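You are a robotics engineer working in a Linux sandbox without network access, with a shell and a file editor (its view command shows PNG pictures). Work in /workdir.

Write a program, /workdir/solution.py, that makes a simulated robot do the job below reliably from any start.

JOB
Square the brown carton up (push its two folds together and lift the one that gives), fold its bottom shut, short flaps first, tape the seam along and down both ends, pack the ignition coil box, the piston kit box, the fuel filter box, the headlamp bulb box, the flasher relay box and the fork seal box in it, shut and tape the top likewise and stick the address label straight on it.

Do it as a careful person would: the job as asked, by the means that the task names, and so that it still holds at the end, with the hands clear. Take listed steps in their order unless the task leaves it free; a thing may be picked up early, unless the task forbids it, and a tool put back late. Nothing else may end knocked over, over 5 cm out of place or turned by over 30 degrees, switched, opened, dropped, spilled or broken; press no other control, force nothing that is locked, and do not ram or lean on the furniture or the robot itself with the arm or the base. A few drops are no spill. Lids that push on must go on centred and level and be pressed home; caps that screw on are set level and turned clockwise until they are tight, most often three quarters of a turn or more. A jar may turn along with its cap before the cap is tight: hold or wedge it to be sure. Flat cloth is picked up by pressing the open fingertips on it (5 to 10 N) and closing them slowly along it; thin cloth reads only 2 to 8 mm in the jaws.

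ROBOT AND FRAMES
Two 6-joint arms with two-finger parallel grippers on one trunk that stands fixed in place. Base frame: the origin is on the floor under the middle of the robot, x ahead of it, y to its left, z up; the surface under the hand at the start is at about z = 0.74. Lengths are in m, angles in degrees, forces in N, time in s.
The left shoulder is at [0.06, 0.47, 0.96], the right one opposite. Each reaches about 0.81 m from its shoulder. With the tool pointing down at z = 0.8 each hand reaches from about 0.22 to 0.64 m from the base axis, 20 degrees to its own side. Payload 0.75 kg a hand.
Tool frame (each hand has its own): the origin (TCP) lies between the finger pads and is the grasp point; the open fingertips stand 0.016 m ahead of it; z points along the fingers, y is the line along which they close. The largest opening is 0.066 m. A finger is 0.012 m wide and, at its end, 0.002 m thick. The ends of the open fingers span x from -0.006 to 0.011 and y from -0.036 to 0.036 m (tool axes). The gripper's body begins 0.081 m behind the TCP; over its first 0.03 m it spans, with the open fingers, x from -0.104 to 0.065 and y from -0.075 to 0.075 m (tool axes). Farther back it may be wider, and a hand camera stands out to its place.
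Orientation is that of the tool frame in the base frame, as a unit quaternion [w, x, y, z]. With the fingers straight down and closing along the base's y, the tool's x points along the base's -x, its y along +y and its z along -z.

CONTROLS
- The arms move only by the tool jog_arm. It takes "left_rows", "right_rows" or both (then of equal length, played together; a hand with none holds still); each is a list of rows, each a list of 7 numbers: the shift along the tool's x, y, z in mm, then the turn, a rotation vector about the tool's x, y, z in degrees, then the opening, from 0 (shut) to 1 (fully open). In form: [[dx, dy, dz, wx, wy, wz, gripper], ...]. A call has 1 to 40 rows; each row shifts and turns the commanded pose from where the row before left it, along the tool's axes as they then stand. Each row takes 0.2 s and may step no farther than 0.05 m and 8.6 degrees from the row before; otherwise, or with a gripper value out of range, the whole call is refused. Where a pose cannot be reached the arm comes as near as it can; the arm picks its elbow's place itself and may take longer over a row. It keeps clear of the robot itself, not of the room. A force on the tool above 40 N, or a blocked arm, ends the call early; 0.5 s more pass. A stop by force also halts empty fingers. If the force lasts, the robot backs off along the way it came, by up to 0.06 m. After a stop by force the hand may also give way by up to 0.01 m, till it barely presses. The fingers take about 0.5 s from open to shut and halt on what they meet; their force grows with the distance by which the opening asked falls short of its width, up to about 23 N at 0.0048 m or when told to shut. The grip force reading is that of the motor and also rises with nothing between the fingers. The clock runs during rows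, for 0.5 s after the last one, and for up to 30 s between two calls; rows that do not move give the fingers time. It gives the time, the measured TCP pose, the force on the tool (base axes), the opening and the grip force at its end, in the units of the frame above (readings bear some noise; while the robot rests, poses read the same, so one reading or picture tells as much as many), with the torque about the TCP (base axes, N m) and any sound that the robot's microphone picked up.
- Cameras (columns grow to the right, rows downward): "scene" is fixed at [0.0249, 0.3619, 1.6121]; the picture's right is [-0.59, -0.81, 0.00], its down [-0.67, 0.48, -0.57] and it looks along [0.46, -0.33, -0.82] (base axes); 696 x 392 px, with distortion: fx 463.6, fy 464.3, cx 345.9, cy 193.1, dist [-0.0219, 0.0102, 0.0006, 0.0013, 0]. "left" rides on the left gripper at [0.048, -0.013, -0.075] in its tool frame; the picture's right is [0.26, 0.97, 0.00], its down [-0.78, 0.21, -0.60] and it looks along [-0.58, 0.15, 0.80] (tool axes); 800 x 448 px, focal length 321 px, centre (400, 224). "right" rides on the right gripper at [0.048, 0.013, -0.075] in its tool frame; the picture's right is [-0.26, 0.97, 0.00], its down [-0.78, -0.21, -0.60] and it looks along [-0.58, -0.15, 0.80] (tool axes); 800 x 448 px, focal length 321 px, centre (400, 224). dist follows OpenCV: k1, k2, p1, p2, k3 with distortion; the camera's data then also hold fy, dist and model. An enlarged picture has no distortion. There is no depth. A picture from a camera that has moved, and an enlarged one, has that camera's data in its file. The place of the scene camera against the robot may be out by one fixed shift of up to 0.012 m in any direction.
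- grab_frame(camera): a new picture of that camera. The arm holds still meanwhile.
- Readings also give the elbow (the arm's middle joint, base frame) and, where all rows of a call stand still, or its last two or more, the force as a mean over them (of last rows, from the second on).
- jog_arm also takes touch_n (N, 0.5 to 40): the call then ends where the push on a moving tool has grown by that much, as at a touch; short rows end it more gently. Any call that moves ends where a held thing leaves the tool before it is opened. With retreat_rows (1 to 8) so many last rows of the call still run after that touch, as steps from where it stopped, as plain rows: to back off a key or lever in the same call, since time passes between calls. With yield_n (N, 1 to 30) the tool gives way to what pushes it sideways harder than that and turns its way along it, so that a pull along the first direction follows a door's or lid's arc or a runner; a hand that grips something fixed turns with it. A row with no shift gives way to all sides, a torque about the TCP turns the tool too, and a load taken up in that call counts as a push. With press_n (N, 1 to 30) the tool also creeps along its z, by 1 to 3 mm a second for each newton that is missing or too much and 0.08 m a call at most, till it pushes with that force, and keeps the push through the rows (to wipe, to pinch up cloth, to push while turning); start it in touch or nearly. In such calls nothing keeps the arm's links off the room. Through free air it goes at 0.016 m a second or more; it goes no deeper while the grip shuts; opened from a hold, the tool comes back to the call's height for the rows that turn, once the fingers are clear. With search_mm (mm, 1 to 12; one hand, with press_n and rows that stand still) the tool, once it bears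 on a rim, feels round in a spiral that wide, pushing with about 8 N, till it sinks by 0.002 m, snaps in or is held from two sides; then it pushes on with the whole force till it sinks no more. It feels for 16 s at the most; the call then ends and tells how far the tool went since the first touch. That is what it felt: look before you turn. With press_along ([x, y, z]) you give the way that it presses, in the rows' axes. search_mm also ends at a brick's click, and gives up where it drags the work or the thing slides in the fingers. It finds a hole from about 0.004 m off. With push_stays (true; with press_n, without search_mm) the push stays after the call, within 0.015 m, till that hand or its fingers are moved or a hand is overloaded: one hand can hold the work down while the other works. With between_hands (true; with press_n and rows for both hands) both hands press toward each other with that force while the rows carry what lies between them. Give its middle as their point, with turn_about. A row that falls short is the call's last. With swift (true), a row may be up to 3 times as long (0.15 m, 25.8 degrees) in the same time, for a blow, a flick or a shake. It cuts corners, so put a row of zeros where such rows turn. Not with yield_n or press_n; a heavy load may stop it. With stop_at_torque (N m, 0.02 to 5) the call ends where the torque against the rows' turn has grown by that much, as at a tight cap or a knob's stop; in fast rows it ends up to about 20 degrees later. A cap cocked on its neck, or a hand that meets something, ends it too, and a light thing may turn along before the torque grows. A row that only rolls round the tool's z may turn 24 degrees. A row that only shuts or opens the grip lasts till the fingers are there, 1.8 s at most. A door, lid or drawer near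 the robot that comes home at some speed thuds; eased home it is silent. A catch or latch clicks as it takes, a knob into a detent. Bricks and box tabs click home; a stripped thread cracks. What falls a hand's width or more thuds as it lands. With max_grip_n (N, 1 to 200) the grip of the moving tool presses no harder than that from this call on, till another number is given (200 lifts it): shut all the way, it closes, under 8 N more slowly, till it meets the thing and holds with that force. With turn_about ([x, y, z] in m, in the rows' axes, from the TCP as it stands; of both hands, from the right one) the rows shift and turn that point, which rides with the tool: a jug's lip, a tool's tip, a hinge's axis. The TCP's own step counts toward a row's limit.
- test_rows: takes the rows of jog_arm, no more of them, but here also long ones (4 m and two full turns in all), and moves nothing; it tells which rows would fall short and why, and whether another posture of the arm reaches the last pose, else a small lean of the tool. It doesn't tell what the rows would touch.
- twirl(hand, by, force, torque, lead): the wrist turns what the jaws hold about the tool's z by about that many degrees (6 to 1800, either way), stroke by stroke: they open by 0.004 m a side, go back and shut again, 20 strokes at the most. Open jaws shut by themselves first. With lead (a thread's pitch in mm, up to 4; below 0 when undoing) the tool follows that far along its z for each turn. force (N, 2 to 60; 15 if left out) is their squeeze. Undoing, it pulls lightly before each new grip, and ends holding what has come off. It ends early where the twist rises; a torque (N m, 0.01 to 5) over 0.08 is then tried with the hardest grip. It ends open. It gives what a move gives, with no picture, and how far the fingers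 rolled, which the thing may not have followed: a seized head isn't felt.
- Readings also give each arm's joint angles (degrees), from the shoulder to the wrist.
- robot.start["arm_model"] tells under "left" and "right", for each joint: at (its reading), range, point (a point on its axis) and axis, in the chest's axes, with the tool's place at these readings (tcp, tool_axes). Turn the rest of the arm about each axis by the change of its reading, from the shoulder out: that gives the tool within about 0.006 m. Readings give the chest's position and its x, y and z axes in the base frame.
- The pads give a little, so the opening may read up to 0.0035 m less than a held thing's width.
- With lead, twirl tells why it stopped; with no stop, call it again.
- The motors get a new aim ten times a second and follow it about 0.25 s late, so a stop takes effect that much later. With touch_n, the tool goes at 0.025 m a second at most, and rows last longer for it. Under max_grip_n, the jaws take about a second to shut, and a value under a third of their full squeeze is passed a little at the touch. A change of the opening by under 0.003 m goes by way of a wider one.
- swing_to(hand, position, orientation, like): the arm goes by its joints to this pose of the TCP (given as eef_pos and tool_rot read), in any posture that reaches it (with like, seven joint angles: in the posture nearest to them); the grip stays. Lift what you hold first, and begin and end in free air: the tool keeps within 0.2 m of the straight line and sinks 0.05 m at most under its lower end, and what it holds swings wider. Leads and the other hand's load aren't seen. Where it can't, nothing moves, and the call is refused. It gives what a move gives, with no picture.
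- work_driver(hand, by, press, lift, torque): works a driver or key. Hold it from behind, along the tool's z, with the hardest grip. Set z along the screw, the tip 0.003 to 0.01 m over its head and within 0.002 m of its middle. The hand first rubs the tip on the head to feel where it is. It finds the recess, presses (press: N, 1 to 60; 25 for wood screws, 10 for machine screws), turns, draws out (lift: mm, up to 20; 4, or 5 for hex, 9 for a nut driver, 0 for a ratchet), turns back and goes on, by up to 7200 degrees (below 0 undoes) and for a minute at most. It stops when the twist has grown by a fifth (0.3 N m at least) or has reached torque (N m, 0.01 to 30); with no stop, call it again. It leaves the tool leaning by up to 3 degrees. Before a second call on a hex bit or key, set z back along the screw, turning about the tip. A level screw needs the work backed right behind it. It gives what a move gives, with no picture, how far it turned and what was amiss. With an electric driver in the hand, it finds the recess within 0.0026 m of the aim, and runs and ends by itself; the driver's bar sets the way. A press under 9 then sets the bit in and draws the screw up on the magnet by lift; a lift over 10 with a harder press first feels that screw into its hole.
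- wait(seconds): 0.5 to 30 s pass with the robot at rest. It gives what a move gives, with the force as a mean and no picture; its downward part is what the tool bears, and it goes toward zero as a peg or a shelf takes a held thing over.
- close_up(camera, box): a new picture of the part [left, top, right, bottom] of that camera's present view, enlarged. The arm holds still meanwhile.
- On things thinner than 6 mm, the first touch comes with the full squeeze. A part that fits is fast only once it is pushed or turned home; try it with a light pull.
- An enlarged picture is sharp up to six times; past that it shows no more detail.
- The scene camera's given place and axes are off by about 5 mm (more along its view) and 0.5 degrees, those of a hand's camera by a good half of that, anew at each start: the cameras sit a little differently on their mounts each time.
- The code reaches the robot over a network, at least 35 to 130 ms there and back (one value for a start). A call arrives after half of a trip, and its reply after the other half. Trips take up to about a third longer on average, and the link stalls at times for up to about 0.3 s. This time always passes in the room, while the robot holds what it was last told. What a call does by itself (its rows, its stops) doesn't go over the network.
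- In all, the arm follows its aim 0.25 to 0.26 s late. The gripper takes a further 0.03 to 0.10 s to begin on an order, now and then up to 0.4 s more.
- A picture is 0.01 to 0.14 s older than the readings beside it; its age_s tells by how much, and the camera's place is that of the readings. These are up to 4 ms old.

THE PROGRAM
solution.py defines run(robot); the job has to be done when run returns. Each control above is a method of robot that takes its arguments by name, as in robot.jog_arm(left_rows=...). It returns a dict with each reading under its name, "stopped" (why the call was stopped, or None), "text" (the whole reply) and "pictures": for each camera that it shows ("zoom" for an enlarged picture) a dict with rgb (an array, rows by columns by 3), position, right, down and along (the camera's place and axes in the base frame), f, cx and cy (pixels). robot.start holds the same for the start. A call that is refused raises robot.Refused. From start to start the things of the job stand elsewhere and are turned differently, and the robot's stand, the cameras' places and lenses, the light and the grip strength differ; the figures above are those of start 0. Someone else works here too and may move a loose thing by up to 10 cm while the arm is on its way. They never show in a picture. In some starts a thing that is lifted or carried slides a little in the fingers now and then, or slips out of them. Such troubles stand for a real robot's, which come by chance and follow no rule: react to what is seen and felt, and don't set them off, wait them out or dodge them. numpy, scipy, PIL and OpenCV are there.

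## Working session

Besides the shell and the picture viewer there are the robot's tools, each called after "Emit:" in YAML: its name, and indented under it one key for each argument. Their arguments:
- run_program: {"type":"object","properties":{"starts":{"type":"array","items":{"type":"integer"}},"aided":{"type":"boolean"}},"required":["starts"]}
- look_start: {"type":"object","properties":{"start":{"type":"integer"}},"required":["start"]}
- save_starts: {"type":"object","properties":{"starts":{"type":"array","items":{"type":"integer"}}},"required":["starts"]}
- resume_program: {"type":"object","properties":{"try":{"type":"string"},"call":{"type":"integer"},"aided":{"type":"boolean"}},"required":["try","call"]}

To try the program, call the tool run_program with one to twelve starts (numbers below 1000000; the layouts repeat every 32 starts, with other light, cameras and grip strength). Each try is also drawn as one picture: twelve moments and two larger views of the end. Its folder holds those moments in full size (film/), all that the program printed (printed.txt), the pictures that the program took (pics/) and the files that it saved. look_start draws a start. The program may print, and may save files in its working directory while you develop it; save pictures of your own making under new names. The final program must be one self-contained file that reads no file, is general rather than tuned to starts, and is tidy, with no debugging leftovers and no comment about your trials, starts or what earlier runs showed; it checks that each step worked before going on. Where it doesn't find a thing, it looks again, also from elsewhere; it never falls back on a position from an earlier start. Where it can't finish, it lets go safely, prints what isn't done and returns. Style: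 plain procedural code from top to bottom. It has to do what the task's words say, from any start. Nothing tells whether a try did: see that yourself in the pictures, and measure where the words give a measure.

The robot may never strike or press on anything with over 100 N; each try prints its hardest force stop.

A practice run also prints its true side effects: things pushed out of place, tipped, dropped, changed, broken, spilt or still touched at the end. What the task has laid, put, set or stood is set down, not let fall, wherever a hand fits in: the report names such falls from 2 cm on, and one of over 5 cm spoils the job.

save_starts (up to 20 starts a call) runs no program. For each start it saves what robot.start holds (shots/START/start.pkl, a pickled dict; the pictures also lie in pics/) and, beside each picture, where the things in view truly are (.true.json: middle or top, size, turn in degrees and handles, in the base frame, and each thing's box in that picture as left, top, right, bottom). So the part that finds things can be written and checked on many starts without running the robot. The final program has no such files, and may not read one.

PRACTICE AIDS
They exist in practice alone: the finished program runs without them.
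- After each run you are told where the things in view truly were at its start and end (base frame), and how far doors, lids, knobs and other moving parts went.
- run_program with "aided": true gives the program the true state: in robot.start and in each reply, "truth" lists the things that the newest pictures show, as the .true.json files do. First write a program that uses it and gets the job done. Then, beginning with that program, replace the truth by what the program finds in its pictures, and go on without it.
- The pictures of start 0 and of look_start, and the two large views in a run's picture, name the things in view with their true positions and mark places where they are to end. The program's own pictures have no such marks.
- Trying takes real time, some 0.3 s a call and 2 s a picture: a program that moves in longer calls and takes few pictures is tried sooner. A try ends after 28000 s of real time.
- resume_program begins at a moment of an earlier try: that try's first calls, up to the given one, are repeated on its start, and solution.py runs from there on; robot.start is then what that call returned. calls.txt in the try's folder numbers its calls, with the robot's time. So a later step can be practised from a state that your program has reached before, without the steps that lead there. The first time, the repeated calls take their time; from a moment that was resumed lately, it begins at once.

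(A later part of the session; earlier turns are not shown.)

```bash
cd /workdir && cat src/shut.py src/tape.py src/pack.py src/label.py
```

```text
def fold_short_flaps(up):
    lever = 0.045
    for hand, other, s in (('left', 'right', 1), ('right', 'left', -1)):
        see_carton(up)
        rim, U, N = carton_frame()
        hinge = rim - EZ * 0.003

        def pad(angle, shift=0.0):
            lean = 20 - 7 * np.clip((angle - 30) / 60, 0, 1)
            R = turned(N, 12 * (s > 0)) @ tool(-EZ * cosd(lean) + N * s * sind(lean), -N * s)
            return tip(hinge + U * (shift + s * (HL - 0.0015 - lever * sind(angle) + 0.0055 * cosd(angle))) + EZ * (lever * cosd(angle) + BOARD * sind(angle))
                       + N * s * 0.022 * np.clip(angle / 60, 0.3, 1), R)

        keep_clear_of_carton(near=70 * (s < 0))
        swing(**{other: [brace(other, 0.025, -0.011), brace(other)]})
        swing(**{hand: [pad(-20, s * 0.018), pad(125)]})
        mock_free('near', 'far') #dev
        move(**{hand: pad(-20), other: brace(other)}, speed=0.08)
        shift = 0.0
        for angle in (0, 25, 50, 75, 100, 125):
            force = (0.15 + 0.0006 * angle) / lever * (0.6 if angle < 10 else 1)
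            move(**{hand: [pad(angle - 12, shift), pad(angle, shift)], other: brace(other)}, speed=0.05,
                 push={hand: -(U * s * cosd(angle) + EZ * sind(angle)) * force, other: U * s * max(0, cosd(angle)) * force * 0.8})
            shift = (pose(other)[0] - aimed(other)[0]) @ U
            rep('fold %d' % angle) #dev
        take_reply(S['robot'].wait(seconds=3))
        rep('folded', pic=rim) #dev
        move(**{hand: [pad(100, shift), shifted(pad(65, shift), EZ * 0.005), shifted(pad(30, shift + s * 0.02), EZ * 0.01)],
                other: [brace(other), brace(other, 0.015), brace(other, 0.025, -0.011)]}, speed=0.1)
        rep('released', pic=True) #dev

def on_long_flap(hand, angle, over, pitch, lift=0.0, shift=0.0):
    rim, U, N = carton_frame()
    inward, along, skew = (N, 0.05, 20) if hand == 'left' else (-N, -0.035, -22)
    R = tool((inward * cosd(skew) - U * sind(skew)) * cosd(pitch) - EZ * sind(pitch), -EZ)
    p = rim + EZ * lift + U * along + inward * (shift - HW) + turned(np.cross(EZ, inward), angle) @ (EZ * (FLAP + min(over, 0)) - inward * BOARD)
    return p - R @ [0.0085 + 0.194 * max(over, 0), 0, 0.016 - max(over, 0)], R, 0

def holding(skew, pitch, opening, across):
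    rim, U, N = carton_frame()
    R = tool((N * cosd(skew) - U * sind(skew)) * cosd(pitch) - EZ * sind(pitch), -EZ)
    return rim + EZ * BOARD + U * 0.062 + N * across - R @ [0.0085, opening * MAX_OPENING / 2, 0.016], R, opening

def press_long_flap(hand, steps):
    inward = carton_frame()[2] * (1 if hand == 'left' else -1)
    for angle, over, pitch, force in steps:
        move(**{hand: on_long_flap(hand, angle, over, pitch)}, speed=0.06, push={hand: -EZ * force + inward * 2 * (angle < 70)})
        rep('%s %d' % (hand, angle)) #dev

def fold_long_flaps(up):
    see_carton(up)
    rim, U, N = carton_frame()
    flap = on_long_flap
    wedge = tip(rim + N * 0.028, tool(-N * cosd(72) - EZ * sind(72), -EZ), 1)
    across = holding(70, 50, 0.6, -0.02)
    by_the_edge = [(angle, 0.018, pitch, force) for angle, pitch, force in ((0, 0, 7), (15, 0, 11), (30, 0, 12), (45, 3, 10), (62, 14, 8))]
    keep_clear_of_carton(near=70, far=70)
    swing(right=shifted(wedge, EZ * 0.05), left=[flap('left', 0, 0.03, 0, 0.02), flap('left', 90, -0.012, 30), across])
    mock_free('near', 'far', 'left') #dev
    move(right=shifted(wedge, EZ * 0.03), left=flap('left', 0, 0.02, 0, 0.002), speed=0.1)
    move(right=shifted(wedge, -EZ * 0.008), speed=0.04, push={'right': -EZ * 6})
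    rep('shorts down', pic=True) #dev
    press_long_flap('left', by_the_edge)
    move(left=[flap('left', 45, 0.018, 3, 0.002), flap('left', 25, 0.018, 0, 0.012), flap('left', 10, 0.0, 20, 0.012, -0.012), flap('left', 15, -0.017, 35)], speed=0.1)
    press_long_flap('left', [(angle, -0.017, 35, force) for angle, force in ((35, 3), (55, 5), (75, 7), (90, 13))])
    grip(right=0.4)
    move(right=shifted(wedge[:2], EZ * 0.06 + N * 0.01 - U * 0.01), speed=0.1)
    rep('out', pic=True) #dev
    keep_clear_of_carton(90, 90, 90)
    mock_free('near', 'far', 'left', 'body') #dev
    swing(right=[flap('right', 0, 0.03, 0, 0.02), flap('right', 84, 0.018, 35)])
    mock_free('near', 'far', 'left', 'body', 'right') #dev
    move(right=flap('right', 0, 0.02, 0, 0.002), speed=0.06)
    press_long_flap('right', by_the_edge + [(74, 0.018, 26, 9), (84, 0.018, 36, 14)])
    move(left=[flap('left', 90, -0.017, 35, 0.02), shifted(across, EZ * 0.02), shifted(across, EZ * 0.006)], speed=0.1)
    move(left=across, speed=0.04, push={'left': -EZ * 20})
    move(right=[shifted(flap('right', 84, 0.018, 36), EZ * 0.02), flap('right', 90, -0.02, 36, 0.08)], speed=0.1)
    keep_clear_of_carton(90, 90, 90, 90)
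    mock_free('near', 'far', 'left', 'body', 'right') #dev
    rep('held', pic=rim) #dev

WALL_PRESS, TAPE_LEG = 5.7, 0.038
IN_JAWS, DROOP = (0.044, 0, 0.009), 46

def carry_gun(held):
    roller, G = S['gun'] = held
    S['contact']['right'] = roller
    S['weight']['right'] = (4.5, roller + G @ [-0.11, 0.045, 0])
    S['load']['right'] = np.array([(*(roller + G @ [a, b, 0]), r) for a, b, r in
                                   ((0, 0.005, 0.03), (-0.105, 0.062, 0.06), (-0.05, 0.02, 0.03), (-0.24, 0.04, 0.02), (-0.28, 0.04, 0.02))])

def carry_nothing(hand):
    S['contact'][hand], S['weight'][hand], S['load'][hand] = np.array([0.0025, 0, 0.016]), (0.0, np.zeros(3)), np.zeros((0, 4))

def about_the_nose(droop, in_jaws, lift=0.0):
    handle, G = S['gun place']
    return handle + G @ NOSE + G @ turned(EY, droop) @ (in_jaws - NOSE) + EZ * lift, tool(-EZ, G[:, 0])

def take_gun():
    S['gun place'] = see_gun()
    in_jaws = np.array(IN_JAWS)
    swing(right=(*about_the_nose(0, in_jaws, 0.1), 1))
    move(right=(*about_the_nose(0, in_jaws), 0.65), speed=0.1)
    rep('at handle') #dev
    grip(right=0, rows=7, max_grip_n=9)
    rep('light grip') #dev
    move(right=[about_the_nose(a, in_jaws) for a in np.linspace(0, DROOP, 7)], speed=0.08)
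    gun_in_hand(); rep('drooped ' + S['inhand']) #dev
    grip(right=0, rows=4, max_grip_n=200)
    move(right=about_the_nose(DROOP, in_jaws, 0.06), speed=0.08)
    carry_gun(gun_in_hand())
    note(S['inhand']) #dev

def put_gun_back():
    roller, held = S['gun']
    droop = np.degrees(np.arctan2(held[2, 0], held[0, 0]))
    in_jaws = ROLLER - held.T @ roller
    swing(right=about_the_nose(droop, in_jaws, 0.06), speed=0.7)
    move(right=about_the_nose(droop, in_jaws, 0.004), speed=0.08)
    carry_nothing('right')
    move(right=[about_the_nose(a, in_jaws) for a in np.linspace(droop, 8, 6)], speed=0.06)
    move(right=about_the_nose(0, in_jaws, -0.004), speed=0.02, touch_n=6)
    grip(right=0.65, rows=4)
    move(right=about_the_nose(0, in_jaws, 0.1), speed=0.1)
    rep('gun back', pic=True); show('gun') #dev

def gun_at(u, z, tilt, n=0.0):
    rim, U, N = carton_frame()
    f, w = -EZ * cosd(tilt) - U * sind(tilt), -U * cosd(tilt) + EZ * sind(tilt)
    R = np.column_stack([f, w, np.cross(f, w)]) @ S['gun'][1].T
    return rim + U * u + N * n + EZ * (z + BOARD) - R @ S['gun'][0], R

def roller_place():
    (rim, B), (p, R) = S['carton'], pose('right')
    return (p + R @ S['gun'][0] - rim - EZ * BOARD) @ B

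def roll(*stages, along=0.0, down=0.0, speed=0.03):
    move(right=[gun_at(*stage) for stage in stages], speed=speed, push={'right': carton_frame()[1] * along - EZ * down})
    rim, B = S['carton']; snap(at=rim + B @ [stages[-1][0] * 0.5, 0, 0.06], half=0.17); r, G = gun_in_hand(False); q, R = pose('right'); c = truth().get('brown carton'); I = lambda v: (np.array(v) * 1e3).round().astype(int) #dev
    note(' ', I(stages[-1][:2]), stages[-1][2], I(stages[-1][3:]), 'true', I((q + R @ r - rim - EZ * BOARD) @ B), 'rigid', I(roller_place()), 'felt', (felt('right') @ B).round(1), S['inhand'], c and (c['centre'][:2], c['yaw'])) #dev

def press_on_wall(u, z, tilt, n):
    """The gun tips between the jaws as the wall pushes back: it has tipped so far that the roller lies at u."""
    roll((u, z, tilt, n), along=-np.sign(u) * WALL_PRESS, speed=0.007)
    roller, G = S['gun']
    arm = G @ [0.2, -0.033, 0]
    rate = pose('right')[1] @ np.cross(G[:, 2], arm) @ carton_frame()[1]
    turn = rotvec(G[:, 2] * np.clip((u - roller_place()[0]) / rate, -0.18, 0.18))
    carry_gun((roller - arm + turn @ arm, turn @ G))

def tape_far_end():
    end, r = HL + BOARD, ROLLER_RADIUS
    x = end + r
    for n in (0, -0.012, 0.012, 0):
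        roll((-x - 0.02, 0.01, -20, n), (-x - 0.02, -0.03, -25, n), speed=0.08)
        roll((-x - 0.004, -0.029, -25, n))
        heard('rip')
        press_on_wall(-x, -0.028, -25, n)
        roll((-x, -TAPE_LEG, -22, n), along=WALL_PRESS, speed=0.015)
        roll((-x, 0.0, -22, n), along=WALL_PRESS)
        roll((-x, 0.0, -22, n), speed=0.003)
        if heard('rip') or MOCK():
            roll((-x - 0.003, r + 0.008, -18, n), (-end + 0.012, r + 0.008, 0, 0))
            return
    raise Trouble('the tape does not take on the end wall')

def tape_along(start, stop, tilts, look):
    r, found = ROLLER_RADIUS, 0.0
    for n in (0, -0.012, 0.012, -0.022, 0.022):
        if n:
            roll((stop, r + 0.007, tilts[1], found), (start - 0.005, r + 0.007, tilts[0], n))
            roll((start - 0.005, r, tilts[0], n), down=8, speed=0.006)
        heard('rip')
        roll((stop, r, tilts[1], n), along=1, down=7)
        if heard('rip') or MOCK():
            return
    raise Trouble('the tape does not take on the seam')

def tape_seam(up):
    see_carton(up)
    end, r = HL + BOARD, ROLLER_RADIUS
    swing(right=[gun_at(-0.1, 0.04, 0), gun_at(-end - 0.035, -0.04, -25), gun_at(0, 0, 0), gun_at(end, 0, 55)], speed=0.7)
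    look_at_gun()
    roll((-end - 0.03, 0.04, -10))
    tape_far_end()
    look_at_gun()
    roll((-end + 0.012, r + 0.004, 0))
    roll((-end + 0.012, r, 0), down=7, speed=0.004)
    look_at_gun()
    tape_along(-end + 0.012, -0.055, (0, 0), True)
    look_at_gun()
    tape_along(-0.055, -0.005, (0, 3), True)
    look_at_gun()
    across, aside = holding(70, 50, 0.6, -0.02), holding(10, 32, 0, -0.05)
    move(left=[shifted(across, EZ * 0.02), shifted(aside, EZ * 0.02), shifted(aside, EZ * 0.004)], speed=0.1)
    move(left=aside, speed=0.04, push={'left': -EZ * 15})
    record('left', 'aside') #dev
    checkpoint('aside%d' % up) #dev
    tape_along(-0.005, 0.05, (3, 12), False)
    tape_along(0.05, end - 0.01, (12, 25), False)
    tape_near_end()

def tape_near_end():
    end, r = HL + BOARD, ROLLER_RADIUS
    x = end + r
    roll((end - 0.01, r + 0.007, 25), speed=0.008)
    roll((x + 0.004, r + 0.005, 50), speed=0.06)
    for n in (0, -0.012, 0.012, 0):
        roll((x + 0.005, -0.006, 60 if n == 0 else 53, n))
        heard('rip')
        press_on_wall(x, -0.007, 60 if n == 0 else 53, n)
        roll((x, -0.014, 53, n), along=-WALL_PRESS, speed=0.015)
        record('left', 'wall') #dev
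        roll((x, -TAPE_LEG, 53, n), along=-WALL_PRESS)
        if heard('rip') or MOCK():
            break
        roll((x + 0.01, -TAPE_LEG, 53, n), speed=0.008)
    else:
        raise Trouble('the tape does not take on the end wall')
    for tilt in (46, 40, 34, 28):
        roll((x, -TAPE_LEG, tilt, n), along=-WALL_PRESS * 0.8)
        if heard('snap'):
            break
    roll((x + 0.015, -TAPE_LEG, tilt, n))
    move(right=[gun_at(x + 0.02, -0.02, min(tilt, 35)), gun_at(x + 0.015, 0.04, 25, 0.06), gun_at(0.08, 0.05, 15, 0.14)], speed=0.08)

BOXES = {'piston kit box': ((0.058, 0.055, 0.042), (-0.068, -0.038, 0.007)),
         'fuel filter box': ((0.070, 0.036, 0.036), (-0.068, 0.033, 0.007)),
         'flasher relay box': ((0.050, 0.040, 0.038), (0.068, -0.038, 0.007)),
         'headlamp bulb box': ((0.068, 0.038, 0.038), (0.068, 0.031, 0.007)),
         'ignition coil box': ((0.095, 0.050, 0.040), (0.0, 0.019, 0.0035)),
         'fork seal box': ((0.080, 0.044, 0.024), (0.0, 0.021, 0.0435))}

def turn_over(place, yaw):
    see_carton(-1)
    rim, B = S['carton']
    start, end = (rim - EZ * 0.07, B), (np.append(place, TABLE + BOARD + 0.069), rz(np.radians(yaw)))
    aloft = (np.array([0.385, -0.02, 0.93]), rz(np.radians(160)))
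    keep_clear_of_carton(90, 90, 90, 90)
    carry_between_hands([([(start, 0, 32)], 0.02), ([(shifted(start, EZ * 0.04), 0, 25), (aloft, 0, 0)], 0.08), ([(aloft, roll, 0) for roll in range(30, 181, 30)], 0.1),
                         ([(shifted(end, EZ * 0.06), 180, -25), (shifted(end, EZ * 0.015), 180, -32)], 0.08), ([(end, 180, -32)], 0.03)], 7)
    S['carton'] = (np.append(place, TABLE + BOARD + 2 * HH), end[1])
    keep_clear_of_carton()
    swing(right=(np.array([0.28, -0.3, 1.0]), tool(-EZ, -EX), 1))

def pack(name):
    (length, width, height), (u, n, floor) = BOXES[name]
    side, tilt, lean = np.sign(n), 20 * np.sign(u), 25
    in_hand = np.array([abs(n) - 0.025, 0, height / 2 + 0.002])
    jaws = tool([-sind(lean), 0, -cosd(lean)], EX)
    holding_box = lambda middle, axes, opening=0: (middle + axes @ in_hand, axes @ jaws, opening)
    see_carton(1)
    rim, B = S['carton']
    keep_clear_of_carton()
    middle, yaw = see_box(name)
    axes = max((rz(yaw), rz(yaw + np.pi)), key=lambda a: a[:, 0] @ (-B[:, 1] * side - EX * 0.9))
    wide, loose = min(1, (width + 0.02) / MAX_OPENING), min(1, (width + 0.007) / MAX_OPENING)
    swing(left=[holding_box(middle + EZ * 0.07, axes, wide), holding_box(middle, axes)])
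    move(left=holding_box(middle, axes, wide), speed=0.08)
    grip(left=0, rows=4)
    move(left=holding_box(middle + EZ * 0.07, axes), speed=0.12)
    rep('lifted', ['left']) #dev
    S['load']['left'] = np.array([(*(jaws.T @ (np.array([a, 0, 0]) - in_hand)), 0.03) for a in (-length / 2 + 0.02, length / 2 - 0.02)])

    def inside(u, n, z, tilt):
        return holding_box(np.append(rim[:2], TABLE + z) + B @ [u, n, 0], B @ turned(EY, -tilt) @ rz(-side * np.pi / 2))

    low = floor + height / 2 * cosd(tilt) + width / 2 * abs(sind(tilt))
    u -= np.sign(u) * (height / 2 * abs(sind(tilt)) + width / 2 * (1 - cosd(tilt)))
    way_in = [inside(0.04, 0, 0.225, -20), inside(0.02, n * 0.5, 0.165, -10), inside(u * 0.4, n, 0.12, tilt * 0.5), inside(u, n, max(low + 0.015, 0.075), tilt), inside(u, n, low + 0.002, tilt)]
    swing(left=way_in, speed=0.8)
    move(left=way_in[1:-1], speed=0.1)
    rep('in', ['left']) #dev
    move(left=way_in[-1], speed=0.04)
    rep('down', ['left'], pic=rim); show(name) #dev
    grip(left=loose, rows=4)
    S['load']['left'] = np.zeros((0, 4))
    move(left=[(*w[:2], loose) for w in way_in[-2::-1]], speed=0.12)
    rep('out', ['left'], pic=rim) #dev
    t = truth().get(name); t and note('   ', name, ((A(*t['centre']) - rim) @ B * 1e3).round(), t['yaw'], t['tilt']) #dev

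LABEL_LENGTH, LABEL_WIDTH, LABEL_HEIGHT = 0.114, 0.076, 0.815

def pinching(middle, along, pitch, ahead=0.0, lift=0.0, opening=0):
    """The fingertips over and under the near end of a label."""
    R = tool(along * cosd(pitch) - EZ * sind(pitch), np.cross(EZ, along))
    return tip(middle + along * (ahead + 0.014 - LABEL_LENGTH / 2) + EZ * lift, R, opening)

def take_label():
    middle, along = see_label()
    way = [pinching(middle, along, 35, *w) for w in ((-0.026, 0.06, 0.3), (-0.024, 0, 0.3), (0, -0.002, 0.3))]
    swing(right=way)
    move(right=way[1], speed=0.08)
    settle('right')
    record('right', 'before') #dev
    move(right=way[2], speed=0.04)
    grip(right=0, rows=5)
    record('right', 'pinched'); rep('pinched', ['right']); show('address') #dev
    move(right=[pinching(middle, along, 35, *w) for w in ((-0.01, 0.005), (-0.022, 0.02), (-0.032, 0.05))], speed=0.04)
    move(right=pinching(middle, along, 35, -0.02, 0.12), speed=0.1)
    R = aimed('right')[1]
    S['load']['right'] = np.array([(*(R.T @ (along * cosd(a) - EZ * sind(a)) * d + [x, 0, 0.016]), 0.022) for d in (0.03, 0.085) for x in (-0.018, 0.018) for a in (10, 45)])
    record('right', 'lifted'); rep('lifted', ['right']); show('address') #dev

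def lay_label():
    rim, U, N = carton_frame()
    at = lambda *w: pinching(rim + N * 0.03 + EZ * BOARD, -U, *w)
    swing(right=[at(38, 0.01, 0.105), at(40, 0, 0.01), at(40, -0.04, 0.01)], speed=0.7)
    record('right', 'over'); rep('over', ['right'], pic=rim); show('address') #dev
    move(right=[at(39, 0.008, 0.06), at(40, 0, 0.025)], speed=0.05)
    move(right=at(40, -0.002, 0.014), speed=0.02)
    record('right', 'down'); rep('down', ['right'], pic=rim); show('address') #dev
    grip(right=0.1)
    move(right=at(40, -0.03, 0.012, 0.1), speed=0.02)
    move(right=at(40, -0.045, 0.05, 0.1), speed=0.06)
    S['load']['right'] = np.zeros((0, 4))
    record('right', 'left'); rep('left', ['right'], pic=rim); show('address') #dev

def press_label():
    rim, U, N = carton_frame()
    R = tool(-EZ - U * 0.15, U)
    dab = lambda u, z: tip(rim + N * 0.03 + U * u + EZ * (BOARD + z), R, 0.7)
    move(left=shifted(aimed('left'), EZ * 0.04), speed=0.1)
    swing(left=(np.array([0.3, 0.25, 1.03]), tool(-EZ, -EX)), right=[dab(-0.045, 0.04), dab(0.05, 0)])
    for u in (-0.045, -0.021, 0.003, 0.027, 0.05):
        move(right=[dab(u, 0.018), dab(u, 0.004)], speed=0.08)
        move(right=[dab(u, 0)] * 4, speed=0.02, push={'right': -EZ * 7})
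        rep('dabbed', ['right'], pic=rim); show('address') #dev
        move(right=dab(u, 0.018), speed=0.04)
    move(right=dab(u, 0.07))
```

```bash
cd /workdir; ls exp; cat exp/lib1.py; cat exp/lib3.py
```

```text
e1.py
e10.py
e11.py
e12.py
e13.py
e14.py
e15.py
e16.py
e17.py
e18.py
e19.py
e2.py
e20.py
e21.py
e22.py
e23.py
e24.py
e25.py
e26.py
e27.py
e28.py
e29.py
e3.py
e30.py
e31.py
e32.py
e33.py
e34.py
e35.py
e36.py
e37.py
e38.py
e39.py
e4.py
e40.py
e41.py
e42.py
e43.py
e5.py
e50.py
e6.py
e7.py
e8.py
e9.py
lib0.py
lib1.py
lib2.py
lib3.py
HL, HW, HH, FLAP, BOARD = 0.11, 0.075, 0.0505, 0.075, 0.0035
def panels(o, K, flaps, th=90):
    """boxes of the carton; K columns U,V,N; flaps {(end, side): degrees inward}; end -1 bottom; side 'r','l','f','b'"""
    U, V, N = K.T; out = {}
    d = U * cosd(th) + N * sind(th); m = -U * sind(th) + N * cosd(th); f = o - N * HW
    walls = {'f': (f, U, N, HL), 'b': (f + d * 2 * HW, U, -N, HL), 'r': (f + U * HL + d * HW, d, m, HW), 'l': (f - U * HL + d * HW, d, -m, HW)}
    for s, (c, a, inw, half) in walls.items():
        out['wall' + s] = (c, np.column_stack([a, V, inw]), A(half, HH, 0.002))
        for e in (-1, 1):
            g = flaps.get((e, s), 0); b = V * e * cosd(g) + inw * sind(g)
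            out['flap%s%+d' % (s, e)] = (c + V * e * HH + b * FLAP / 2, np.column_stack([a, b, np.cross(a, b)]), A(half - 0.004, FLAP / 2, 0.002))
    return out
def obst(*a, skip=(), **k):
    S['solids'] = list(panels(*a, **k).values()) if a else []
    if MOCK(): S['robot'].obst = {n: b for n, b in panels(*a, **k).items() if n not in skip} if a else {}
def flaps_now():
    T = truth()
    return {''.join(w[0] for w in n.split()[:2]): t['now'] for n, t in T.items() if 'now' in t and ('flap' in n or 'wall' in n)}
def rep(tag, hands=HANDS):
    r = S['reply']; T = truth(); c = T.get('brown carton')
    note(tag, ' '.join('%s e%s a%s F%s w%.0f' % (h[0], np.round((pose(h)[0] - aimed(h)[0]) * 1e3).astype(int), np.round(np.degrees(logrot(pose(h)[1] @ aimed(h)[1].T))).astype(int), np.round(felt(h)[:3]).astype(int), r[h + '_grip_width'] * 1e3) for h in hands),
         c and (c['centre'], c['yaw'], c['tilt']), ' '.join('%s%d' % kv for kv in flaps_now().items() if abs(kv[1]) > 1))
def tip(p, R, opening=0):
    return (p - R @ [0.0025, 0, 0.016], R, opening)
def open_tube():
    slide([0.48, {3: 0.015, 5: 0.035, 0: 0.045, 1: 0.03}[S['k']]])
    c, u, v = frame(); u0, extra = 0.022, 0.006
    P = lambda a, b, z: c + u * a + v * b + EZ * z
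    RP = tool(v * sind(48) - EZ * cosd(48), u); low = -np.sign(RP[2, 1])
    H = lambda a, b, z: (P(a, b, z) - RP @ [0.0025, 0.002 * low, 0.016], RP, 0)
    F = arc(P, u, v, -0.108)
    swing(left=H(u0, -0.135, 0.06)[:2], right=F(0.268, 0.1))
    move(left=H(u0, -0.135, 0.025), right=F(0.268, 0.03)); move(left=H(u0, -0.135, 0.008), right=F(0.268, -0.002), speed=0.04); settle('left'); z0 = (pose('right')[0] - aimed('right')[0])[2] - 0.002; note('table', z0); F0 = F; F = lambda a, z: F0(a, z + z0); move(right=F(0.268, 0.003), speed=0.02)
    move(left=H(u0, -0.122, 0.007), speed=0.02)
    move(left=[H(u0, -0.121, 0.002), H(u0, -0.119, 0.0), H(u0 - 0.002, -0.120, -0.005)], speed=0.02); snap(); st('pressed')
    c, u, v = frame(); H0 = aimed('left')
    move(right=F(0.256 - extra, 0.003), speed=0.02)
    A_ = lambda a: F(0.11 + 0.148 * cosd(a) - extra, 0.002 + 0.148 * sind(a - 2) - 0.012 * sind(a))
    move(right=[A_(a) for a in (6, 10, 15)], speed=0.03); st('lift')
    move(left=[(H0[0] + v * 0.012, H0[1]), (H0[0] + v * 0.008 - u * 0.03 - EZ * 0.005, H0[1])], speed=0.02); st('along')
    B_ = lambda a: arc(P, u, v, -0.108 + 0.03 * min(1, max(0, (a - 40) / 50)), 22 + 0.2 * (a - 15))(0.11 + 0.148 * cosd(a) - extra * cosd(a) + 0.003 * sind(a) - 0.015 * sind(a) * cosd(a), 0.002 + 0.148 * sind(a - 2) - 0.015 * sind(a))
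    move(right=[B_(a) for a in range(20, 91, 5)], speed=0.06)
    move(left=(H0[0] + v * 0.008 - u * 0.02 - EZ * 0.006, H0[1]), speed=0.03)
    move(right=[B_(a) for a in np.linspace(90, 138, 10)], speed=0.08); take_reply(S['robot'].wait(seconds=6)); snap(); rep('sheared')
    move(right=[B_(a) for a in np.linspace(138, 88, 7)], speed=0.1)
    p, R = aimed('right'); move(right=[(p + u * 0.06 + EZ * 0.003, R), (p + u * 0.1 + EZ * 0.02, R)], speed=0.1)
    p, R = aimed('left'); move(left=[(p - v * 0.003 + EZ * 0.02, R), (p - v * 0.04 + EZ * 0.06, R), (p - v * 0.05 - u * 0.2 + EZ * 0.18, R)], speed=0.1)
    if MOCK(): S['robot'].truth.append(dict(name='brown carton back wall', now=115))
    snap(); rep('open')
def seam_frame(yaw):
    d = A(cosd(yaw), sind(yaw), 0); return np.column_stack([-d, -EZ, np.cross(d, EZ)])
def stand(goal, yaw, gam=0):
    snap(); c, u, v = frame(); th = 180 - truth()['back wall']['now']
    K0 = np.column_stack([u, v, EZ]); o0 = c + EZ * 0.002 + (u * cosd(th) + EZ * sind(th)) * 0.074
    obst(c + EZ * HW, K0, {}, th=th, skip=['flapb-1'])
    g = A(cosd(th) * 0.074, -HH - FLAP + 0.022, sind(th) * 0.074); G = tool([-sind(gam), cosd(gam), 0], [cosd(gam), sind(gam), 0])
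    hold = lambda o, K, back=0: (o + K @ (g - G[:, 2] * back), K @ G)
    p, R = aimed('right'); move(right=(p - v * 0.15 + EZ * 0.05, R))
    K1 = seam_frame(yaw); o1 = A(*goal, TABLE + HH + FLAP)
    Km = rz(-0.5) @ rotvec(u * -np.pi * 0.42) @ K0; om = A(0.40, -0.03, TABLE + 0.17)
    carry = [hold(o0 + EZ * 0.04, K0), hold(A(0.46, -0.01, TABLE + 0.17), rotvec(u * -np.pi / 6) @ K0), hold(om, Km), hold(o1 + EZ * 0.03, K1)]
    swing(right=[hold(o0 + EZ * 0.035, K0, 0.085)] + carry); rep("before"); move(right=hold(o0, K0, 0.05)); move(right=(*hold(o0, K0), 0.8), speed=0.08); rep("around"); grip(right=0, rows=4); rep('pinch'); obst()
    move(right=carry, speed=0.12); snap(); rep('carried')
    move(right=hold(o1 - EZ * 0.003, K1), speed=0.04); rep('down'); grip(right=0.5); move(right=hold(o1, K1, 0.07), speed=0.1); snap(at=o1, half=0.25); rep('stood')
    return o1, K1, th
def leaning(hand, p, extra, lean, x):
    to = unit((p - SHOULDER[hand]) * [1, 1, 0])
    return tool(-EZ + to * np.tan(np.radians(lean)) + extra, x)
def up(w, z): return (w[0] + EZ * z, *w[1:])
def short_flaps(o, K, top=125, r=0.05):
    U, V, N = K.T; rim = o + EZ * (HH - 0.003)
    side = {'left': 1, 'right': -1}
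    def pad(h, g, tilt, width, out=0.0):
        lean = 16 - 9 * np.clip((g - 30) / 60, 0, 1); s = side[h]; R = rotvec(np.cross(EZ, -U * s) * np.radians(tilt)) @ tool(-EZ * cosd(lean) + N * s * sind(lean), -N * s)
        p = rim + U * s * (HL - 0.0015 - r * sind(g) + (0.0035 + out) * cosd(g)) + EZ * (r * cosd(g) + 0.0035 * sind(g)) + N * s * 0.012
        return p - R @ [0.0025, np.sign(R[:, 1] @ U) * s * width / 2, 0.016], R, width / MAX_OPENING
    def pinch(h, g=0, opening=0): return (*pad(h, g, g, BOARD)[:2], opening)
    obst(o - U * cosd(73) * HW, K, {}, th=73, skip=['flapr-1', 'flapl-1'])
    for h in HANDS[::-1]: swing(**{h: [up(pinch(h, 0, 1), 0.045), pad(h, top, 0, 0.04)]})
    move(**{h: [pinch(h, 0, 1)] for h in HANDS}, speed=0.08); rep('around')
    grip(left=0, right=0, rows=5); snap(at=o, half=0.25); rep('pinched')
    obst(o, K, {}, skip=['flapr-1', 'flapl-1'])
    def fold(h, holder):
        hold = {holder: aimed(holder)} if holder else {}
        force_through(**{h: [pinch(h, 8), pinch(h, 15), pad(h, 19, 12, 0.018), pad(h, 24, 6, 0.03), pad(h, 30, 0, 0.04)]}, **hold); snap(); rep('fold 30')
        for g in (55, 80, 105, top):
            force_through(**{h: [pad(h, g - 12, 0, 0.04), pad(h, g, 0, 0.04)]}, **hold); rep('fold %d' % g)
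        take_reply(S['robot'].wait(seconds=5)); snap(at=o, half=0.25)
        move(**{h: up(pad(h, 100, 0, 0.04), 0.085)}, **hold, speed=0.08); snap(); rep('released')
    fold('left', 'right')
    RB = tool(-U * sind(40) - EZ * cosd(40), U); B = lambda out, z: tip(rim + U * (HL + out) + EZ * z, RB, 1)
    move(left=[B(0.03, 0.09), B(0.03, -0.015), B(0.007, -0.015)], speed=0.1); rep('braced')
    fold('right', None)
    move(left=[B(0.04, -0.01), B(0.04, 0.1)])
    swing(left=(A(0.3, 0.25, 1.05), DOWN), right=(A(0.3, -0.25, 1.05), DOWN)); snap(at=o, half=0.25); rep('end')
def long_flaps(o, K, end=-1):
    U, V, N = K.T; rim = o + EZ * HH
    RW = tool(-N * cosd(72) - EZ * sind(72), -EZ); W = lambda z: tip(rim + N * 0.028 + EZ * z, RW, 1)
    F = lambda *a, **k: on_flap(o, K, *a, **k)
    obst(o, K, {(end, 'r'): 70, (end, 'l'): 70})
    swing(right=W(0.05), left=[F('left', 0, 0.03, 0, 0.02), F('left', 90, -0.012, 30), holding(o, K, 70, 50, 0.6, -0.02)])
    obst(o, K, {}, skip=['flap%s%+d' % (s, end) for s in 'rlf'])
    move(right=W(0.03), left=F('left', 0, 0.02, 0, 0.002), speed=0.1); push({'right': -EZ * 6}, right=W(-0.008)); snap(); rep('shorts down')
    def press(h, steps):
        inward = N if h == 'left' else -N
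        for g, over, pitch, force in steps:
            push({h: -EZ * force + inward * 2 * (g < 70)}, 0.06, **{h: F(h, g, over, pitch)}); snap(); rep('%s %d' % (h, g))
    first = [(g, 0.018, pitch, force) for g, pitch, force in ((0, 0, 7), (15, 0, 11), (30, 0, 12), (45, 3, 10), (62, 14, 8))]
    press('left', first)
    move(left=[F('left', 45, 0.018, 3, 0.002), F('left', 25, 0.018, 0, 0.012), F('left', 10, 0.0, 20, 0.012, -0.012), F('left', 15, -0.017, 35)], speed=0.1); snap(); rep('let up')
    press('left', [(35, -0.017, 35, 3), (55, -0.017, 35, 5), (75, -0.017, 35, 7), (90, -0.017, 35, 13)])
    grip(right=0.4); move(right=(W(0.06)[0] + N * 0.01 - U * 0.01, RW), speed=0.1); obst(o, K, {(end, s): 90 for s in 'rlf'}, skip=['flapf%+d' % end]); rep('out')
    swing(right=[F('right', 0, 0.03, 0, 0.02), F('right', 84, 0.018, 35)]); obst(); move(right=F('right', 0, 0.02, 0, 0.002), speed=0.06)
    press('right', first + [(74, 0.018, 26, 9), (84, 0.018, 36, 14)])
    H = holding(o, K, 70, 50, 0.6, -0.02)
    move(left=[F('left', 90, -0.017, 35, 0.02), up(H, 0.02), up(H, 0.006)], speed=0.1); snap(); rep('over'); push({'left': -EZ * 20}, left=H); rep('across')
    move(right=[up(F('right', 84, 0.018, 36), 0.02), F('right', 90, -0.02, 36, 0.08)], speed=0.1); snap(at=o, half=0.25); rep('held')
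def gun_at(K, p, t):
    U = K[:, 0]; f = -EZ * cosd(t) - U * sind(t); w = -U * cosd(t) + EZ * sind(t)
    R = np.column_stack([f, w, np.cross(f, w)]) @ S['gun'][1].T
    return p - R @ S['gun'][0], R
def tape(o, K, leg=0.05, wall=2.5, press=5, end=-1):
    U, V, N = K.T; top = o + EZ * (HH + BOARD); E, RR = HL + 0.002, 0.012; B = np.column_stack([U, N, EZ])
    def go(u, z, t, fu=0, fz=0, tag='', speed=0.03):
        p = top + U * u + EZ * z
        push({'right': (U * fu - EZ * fz, p)}, speed, right=gun_at(K, p, t))
        snap(at=top + U * u * 0.5 + EZ * 0.06, half=0.17, tag=tag); r, G = gun_in_hand(); q, R = pose('right'); c = truth().get('brown carton')
        note('u%.0f z%.0f t%d' % (u * 1e3, z * 1e3, t), 'true', ((q + R @ r - p) @ B * 1e3).round().astype(int), 'rigid', ((q + R @ S['gun'][0] - p) @ B * 1e3).round().astype(int), 'felt', (felt('right') @ B).round(1),
             S['inhand'], c and (c['centre'], c['yaw']), ' '.join('%s%d' % kv for kv in flaps_now().items() if 'w' not in kv[0]), tag)
        return (q + R @ S['gun'][0] - top) @ U
    obst(o, K, {(end, s): 90 for s in 'rlfb'}, skip=['flap%s%+d' % (s, end) for s in 'fbr'])
    swing(right=[gun_at(K, top - U * (E + 0.045) + EZ * 0.01, -12), gun_at(K, top, 0), gun_at(K, top + U * E, 55)], speed=0.7); snap(); S['gun'] = gun_in_hand()
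    x = E + RR
    go(-x - 0.02, -leg, -25, speed=0.1); go(-x, -leg, -25); go(-x, -leg, -25, wall); go(-x, -0.012, -25, wall); go(-x, 0, -25, 1.5)
    go(-x + 0.004, 0.009, -25, 1.2); go(-E + 0.003, RR, -22, 0.7); go(-E + 0.01, RR, -20, 0.5, 2.5); go(-E + 0.03, RR, -15, 0.5, press); go(-0.04, RR, -5, 0.5, press); go(-0.005, RR, 0, 0.5, press, 'middle')
    H0, H1 = holding(o, K, 70, 50, 0.6, -0.02), holding(o, K, 10, 32, 0, -0.05)
    move(left=[up(H0, 0.02), up(H1, 0.02), up(H1, 0.004)], speed=0.1); push({'left': -EZ * 15}, left=H1); snap(); rep('aside')
    go(0.05, RR, 20, 0.5, press); go(E - 0.02, RR, 40, 0.5, press); go(E, RR, 52, 0.5, 3)
    go(E + 0.009, 0.008, 55, 0, 1.5); go(x, 0, 57, -0.5, 1); go(x, -0.008, 58, -2, 0.5); go(x, -0.03, 58, -wall); go(x, -leg, 58, -wall, 0, 'near wall')
    for t in (50, 42, 34): go(x, -leg, t, -wall, 0, 'tilt')
    go(x + 0.02, -leg, 34, 0, 0, 'away'); go(x + 0.06, -leg, 34, 0, 0, 'away'); go(x + 0.06, 0.06, 20, 0, 0, 'away', speed=0.1); snap(at=top + U * E, half=0.15)
def stand(goal, yaw):
    snap(); c, u, v = frame(); T = truth(); th = 180 - T['back wall']['now'] if 'back wall' in T else T['right wall']['now']
    K0 = np.column_stack([u, v, EZ]); o0 = c + EZ * 0.002 + (u * cosd(th) + EZ * sind(th)) * 0.074
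    obst(c + EZ * HW, K0, {}, th=th, skip=['flapb-1'])
    hold = lambda o, K, back=0: (o + K @ A(cosd(th) * 0.074, -HH - FLAP + 0.022 - back, sind(th) * 0.074), K @ tool(EY, EX))
    p, R = aimed('right'); move(right=(p - v * 0.15 + EZ * 0.05, R))
    K1 = seam_frame(yaw); o1 = A(*goal, TABLE + HH + FLAP)
    Km = rz(-0.5) @ rotvec(u * -np.pi * 0.42) @ K0
    carry = [hold(o0 + EZ * 0.04, K0), hold(A(0.45, -0.05, TABLE + 0.17), rotvec(u * -np.pi / 6) @ K0), hold(A(0.385, -0.07, TABLE + 0.17), Km), hold(o1 + EZ * 0.03, K1)]
    swing(right=[hold(o0 + EZ * 0.035, K0, 0.085)] + carry); move(right=hold(o0, K0, 0.05)); move(right=(*hold(o0, K0), 0.8), speed=0.08); grip(right=0, rows=4); rep('pinch'); obst()
    move(right=carry, speed=0.12); move(right=hold(o1 - EZ * 0.002, K1), speed=0.04); rep('down'); grip(right=0.5); move(right=hold(o1, K1, 0.07), speed=0.1); snap(at=o1, half=0.25); rep('stood')
    return o1, K1
def short_flaps(end=-1, top=125, r=0.045):
    side = {'left': 1, 'right': -1}
    for h, b in (HANDS, HANDS[::-1]):
        snap(); o, K = carton_pose(end); U, V, N = K.T; rim = o + EZ * (HH - 0.003); s = side[h]
        def pad(g, shift=0.0):
            lean = 20 - 7 * np.clip((g - 30) / 60, 0, 1); R = rotvec(N * np.radians(12 * (s > 0))) @ tool(-EZ * cosd(lean) + N * s * sind(lean), -N * s)
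            return tip(rim + U * (shift + s * (HL - 0.0015 - r * sind(g) + 0.0055 * cosd(g))) + EZ * (r * cosd(g) + 0.0035 * sind(g)) + N * s * 0.022 * np.clip(g / 60, 0.3, 1), R)
        def brace(out, z=-0.016):
            R = tool(-U * sind(38) - EZ * cosd(38), U) if s < 0 else rotvec(U * np.radians(-18)) @ tool(U * sind(33) - EZ * cosd(33), -U)
            return tip(rim - U * s * (HL + 0.006 + out) + EZ * z, R, 1)
        obst(o, K, {(end, 'r'): 70 * (h == 'right')})
        swing(**{b: [brace(0.025, -0.008), brace(0)]}); swing(**{h: [pad(-20, s * 0.018), pad(top)]})
        obst(o, K, {}, skip=['flapr%+d' % end, 'flapl%+d' % end])
        move(**{h: pad(-20), b: brace(0)}, speed=0.08); snap(); rep('at')
        shift = 0.0
        for g in (0, 25, 50, 75, 100, top):
            f = (0.15 + 0.0006 * g) / r * (0.6 if g < 10 else 1)
            push({h: -(U * s * cosd(g) + EZ * sind(g)) * f, b: U * s * max(0, cosd(g)) * f * 0.8}, 0.05, **{h: [pad(g - 12, shift), pad(g, shift)], b: brace(0)}); snap(); rep('fold %d' % g)
            shift = (pose(b)[0] - aimed(b)[0]) @ U
        take_reply(S['robot'].wait(seconds=3)); snap(at=o, half=0.25)
        move(**{h: [pad(100, shift), up(pad(65, shift), 0.005), up(pad(30, shift + s * 0.02), 0.01)], b: [brace(0), brace(0.015), brace(0.025, -0.008)]}, speed=0.1); snap(); rep('released')
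```

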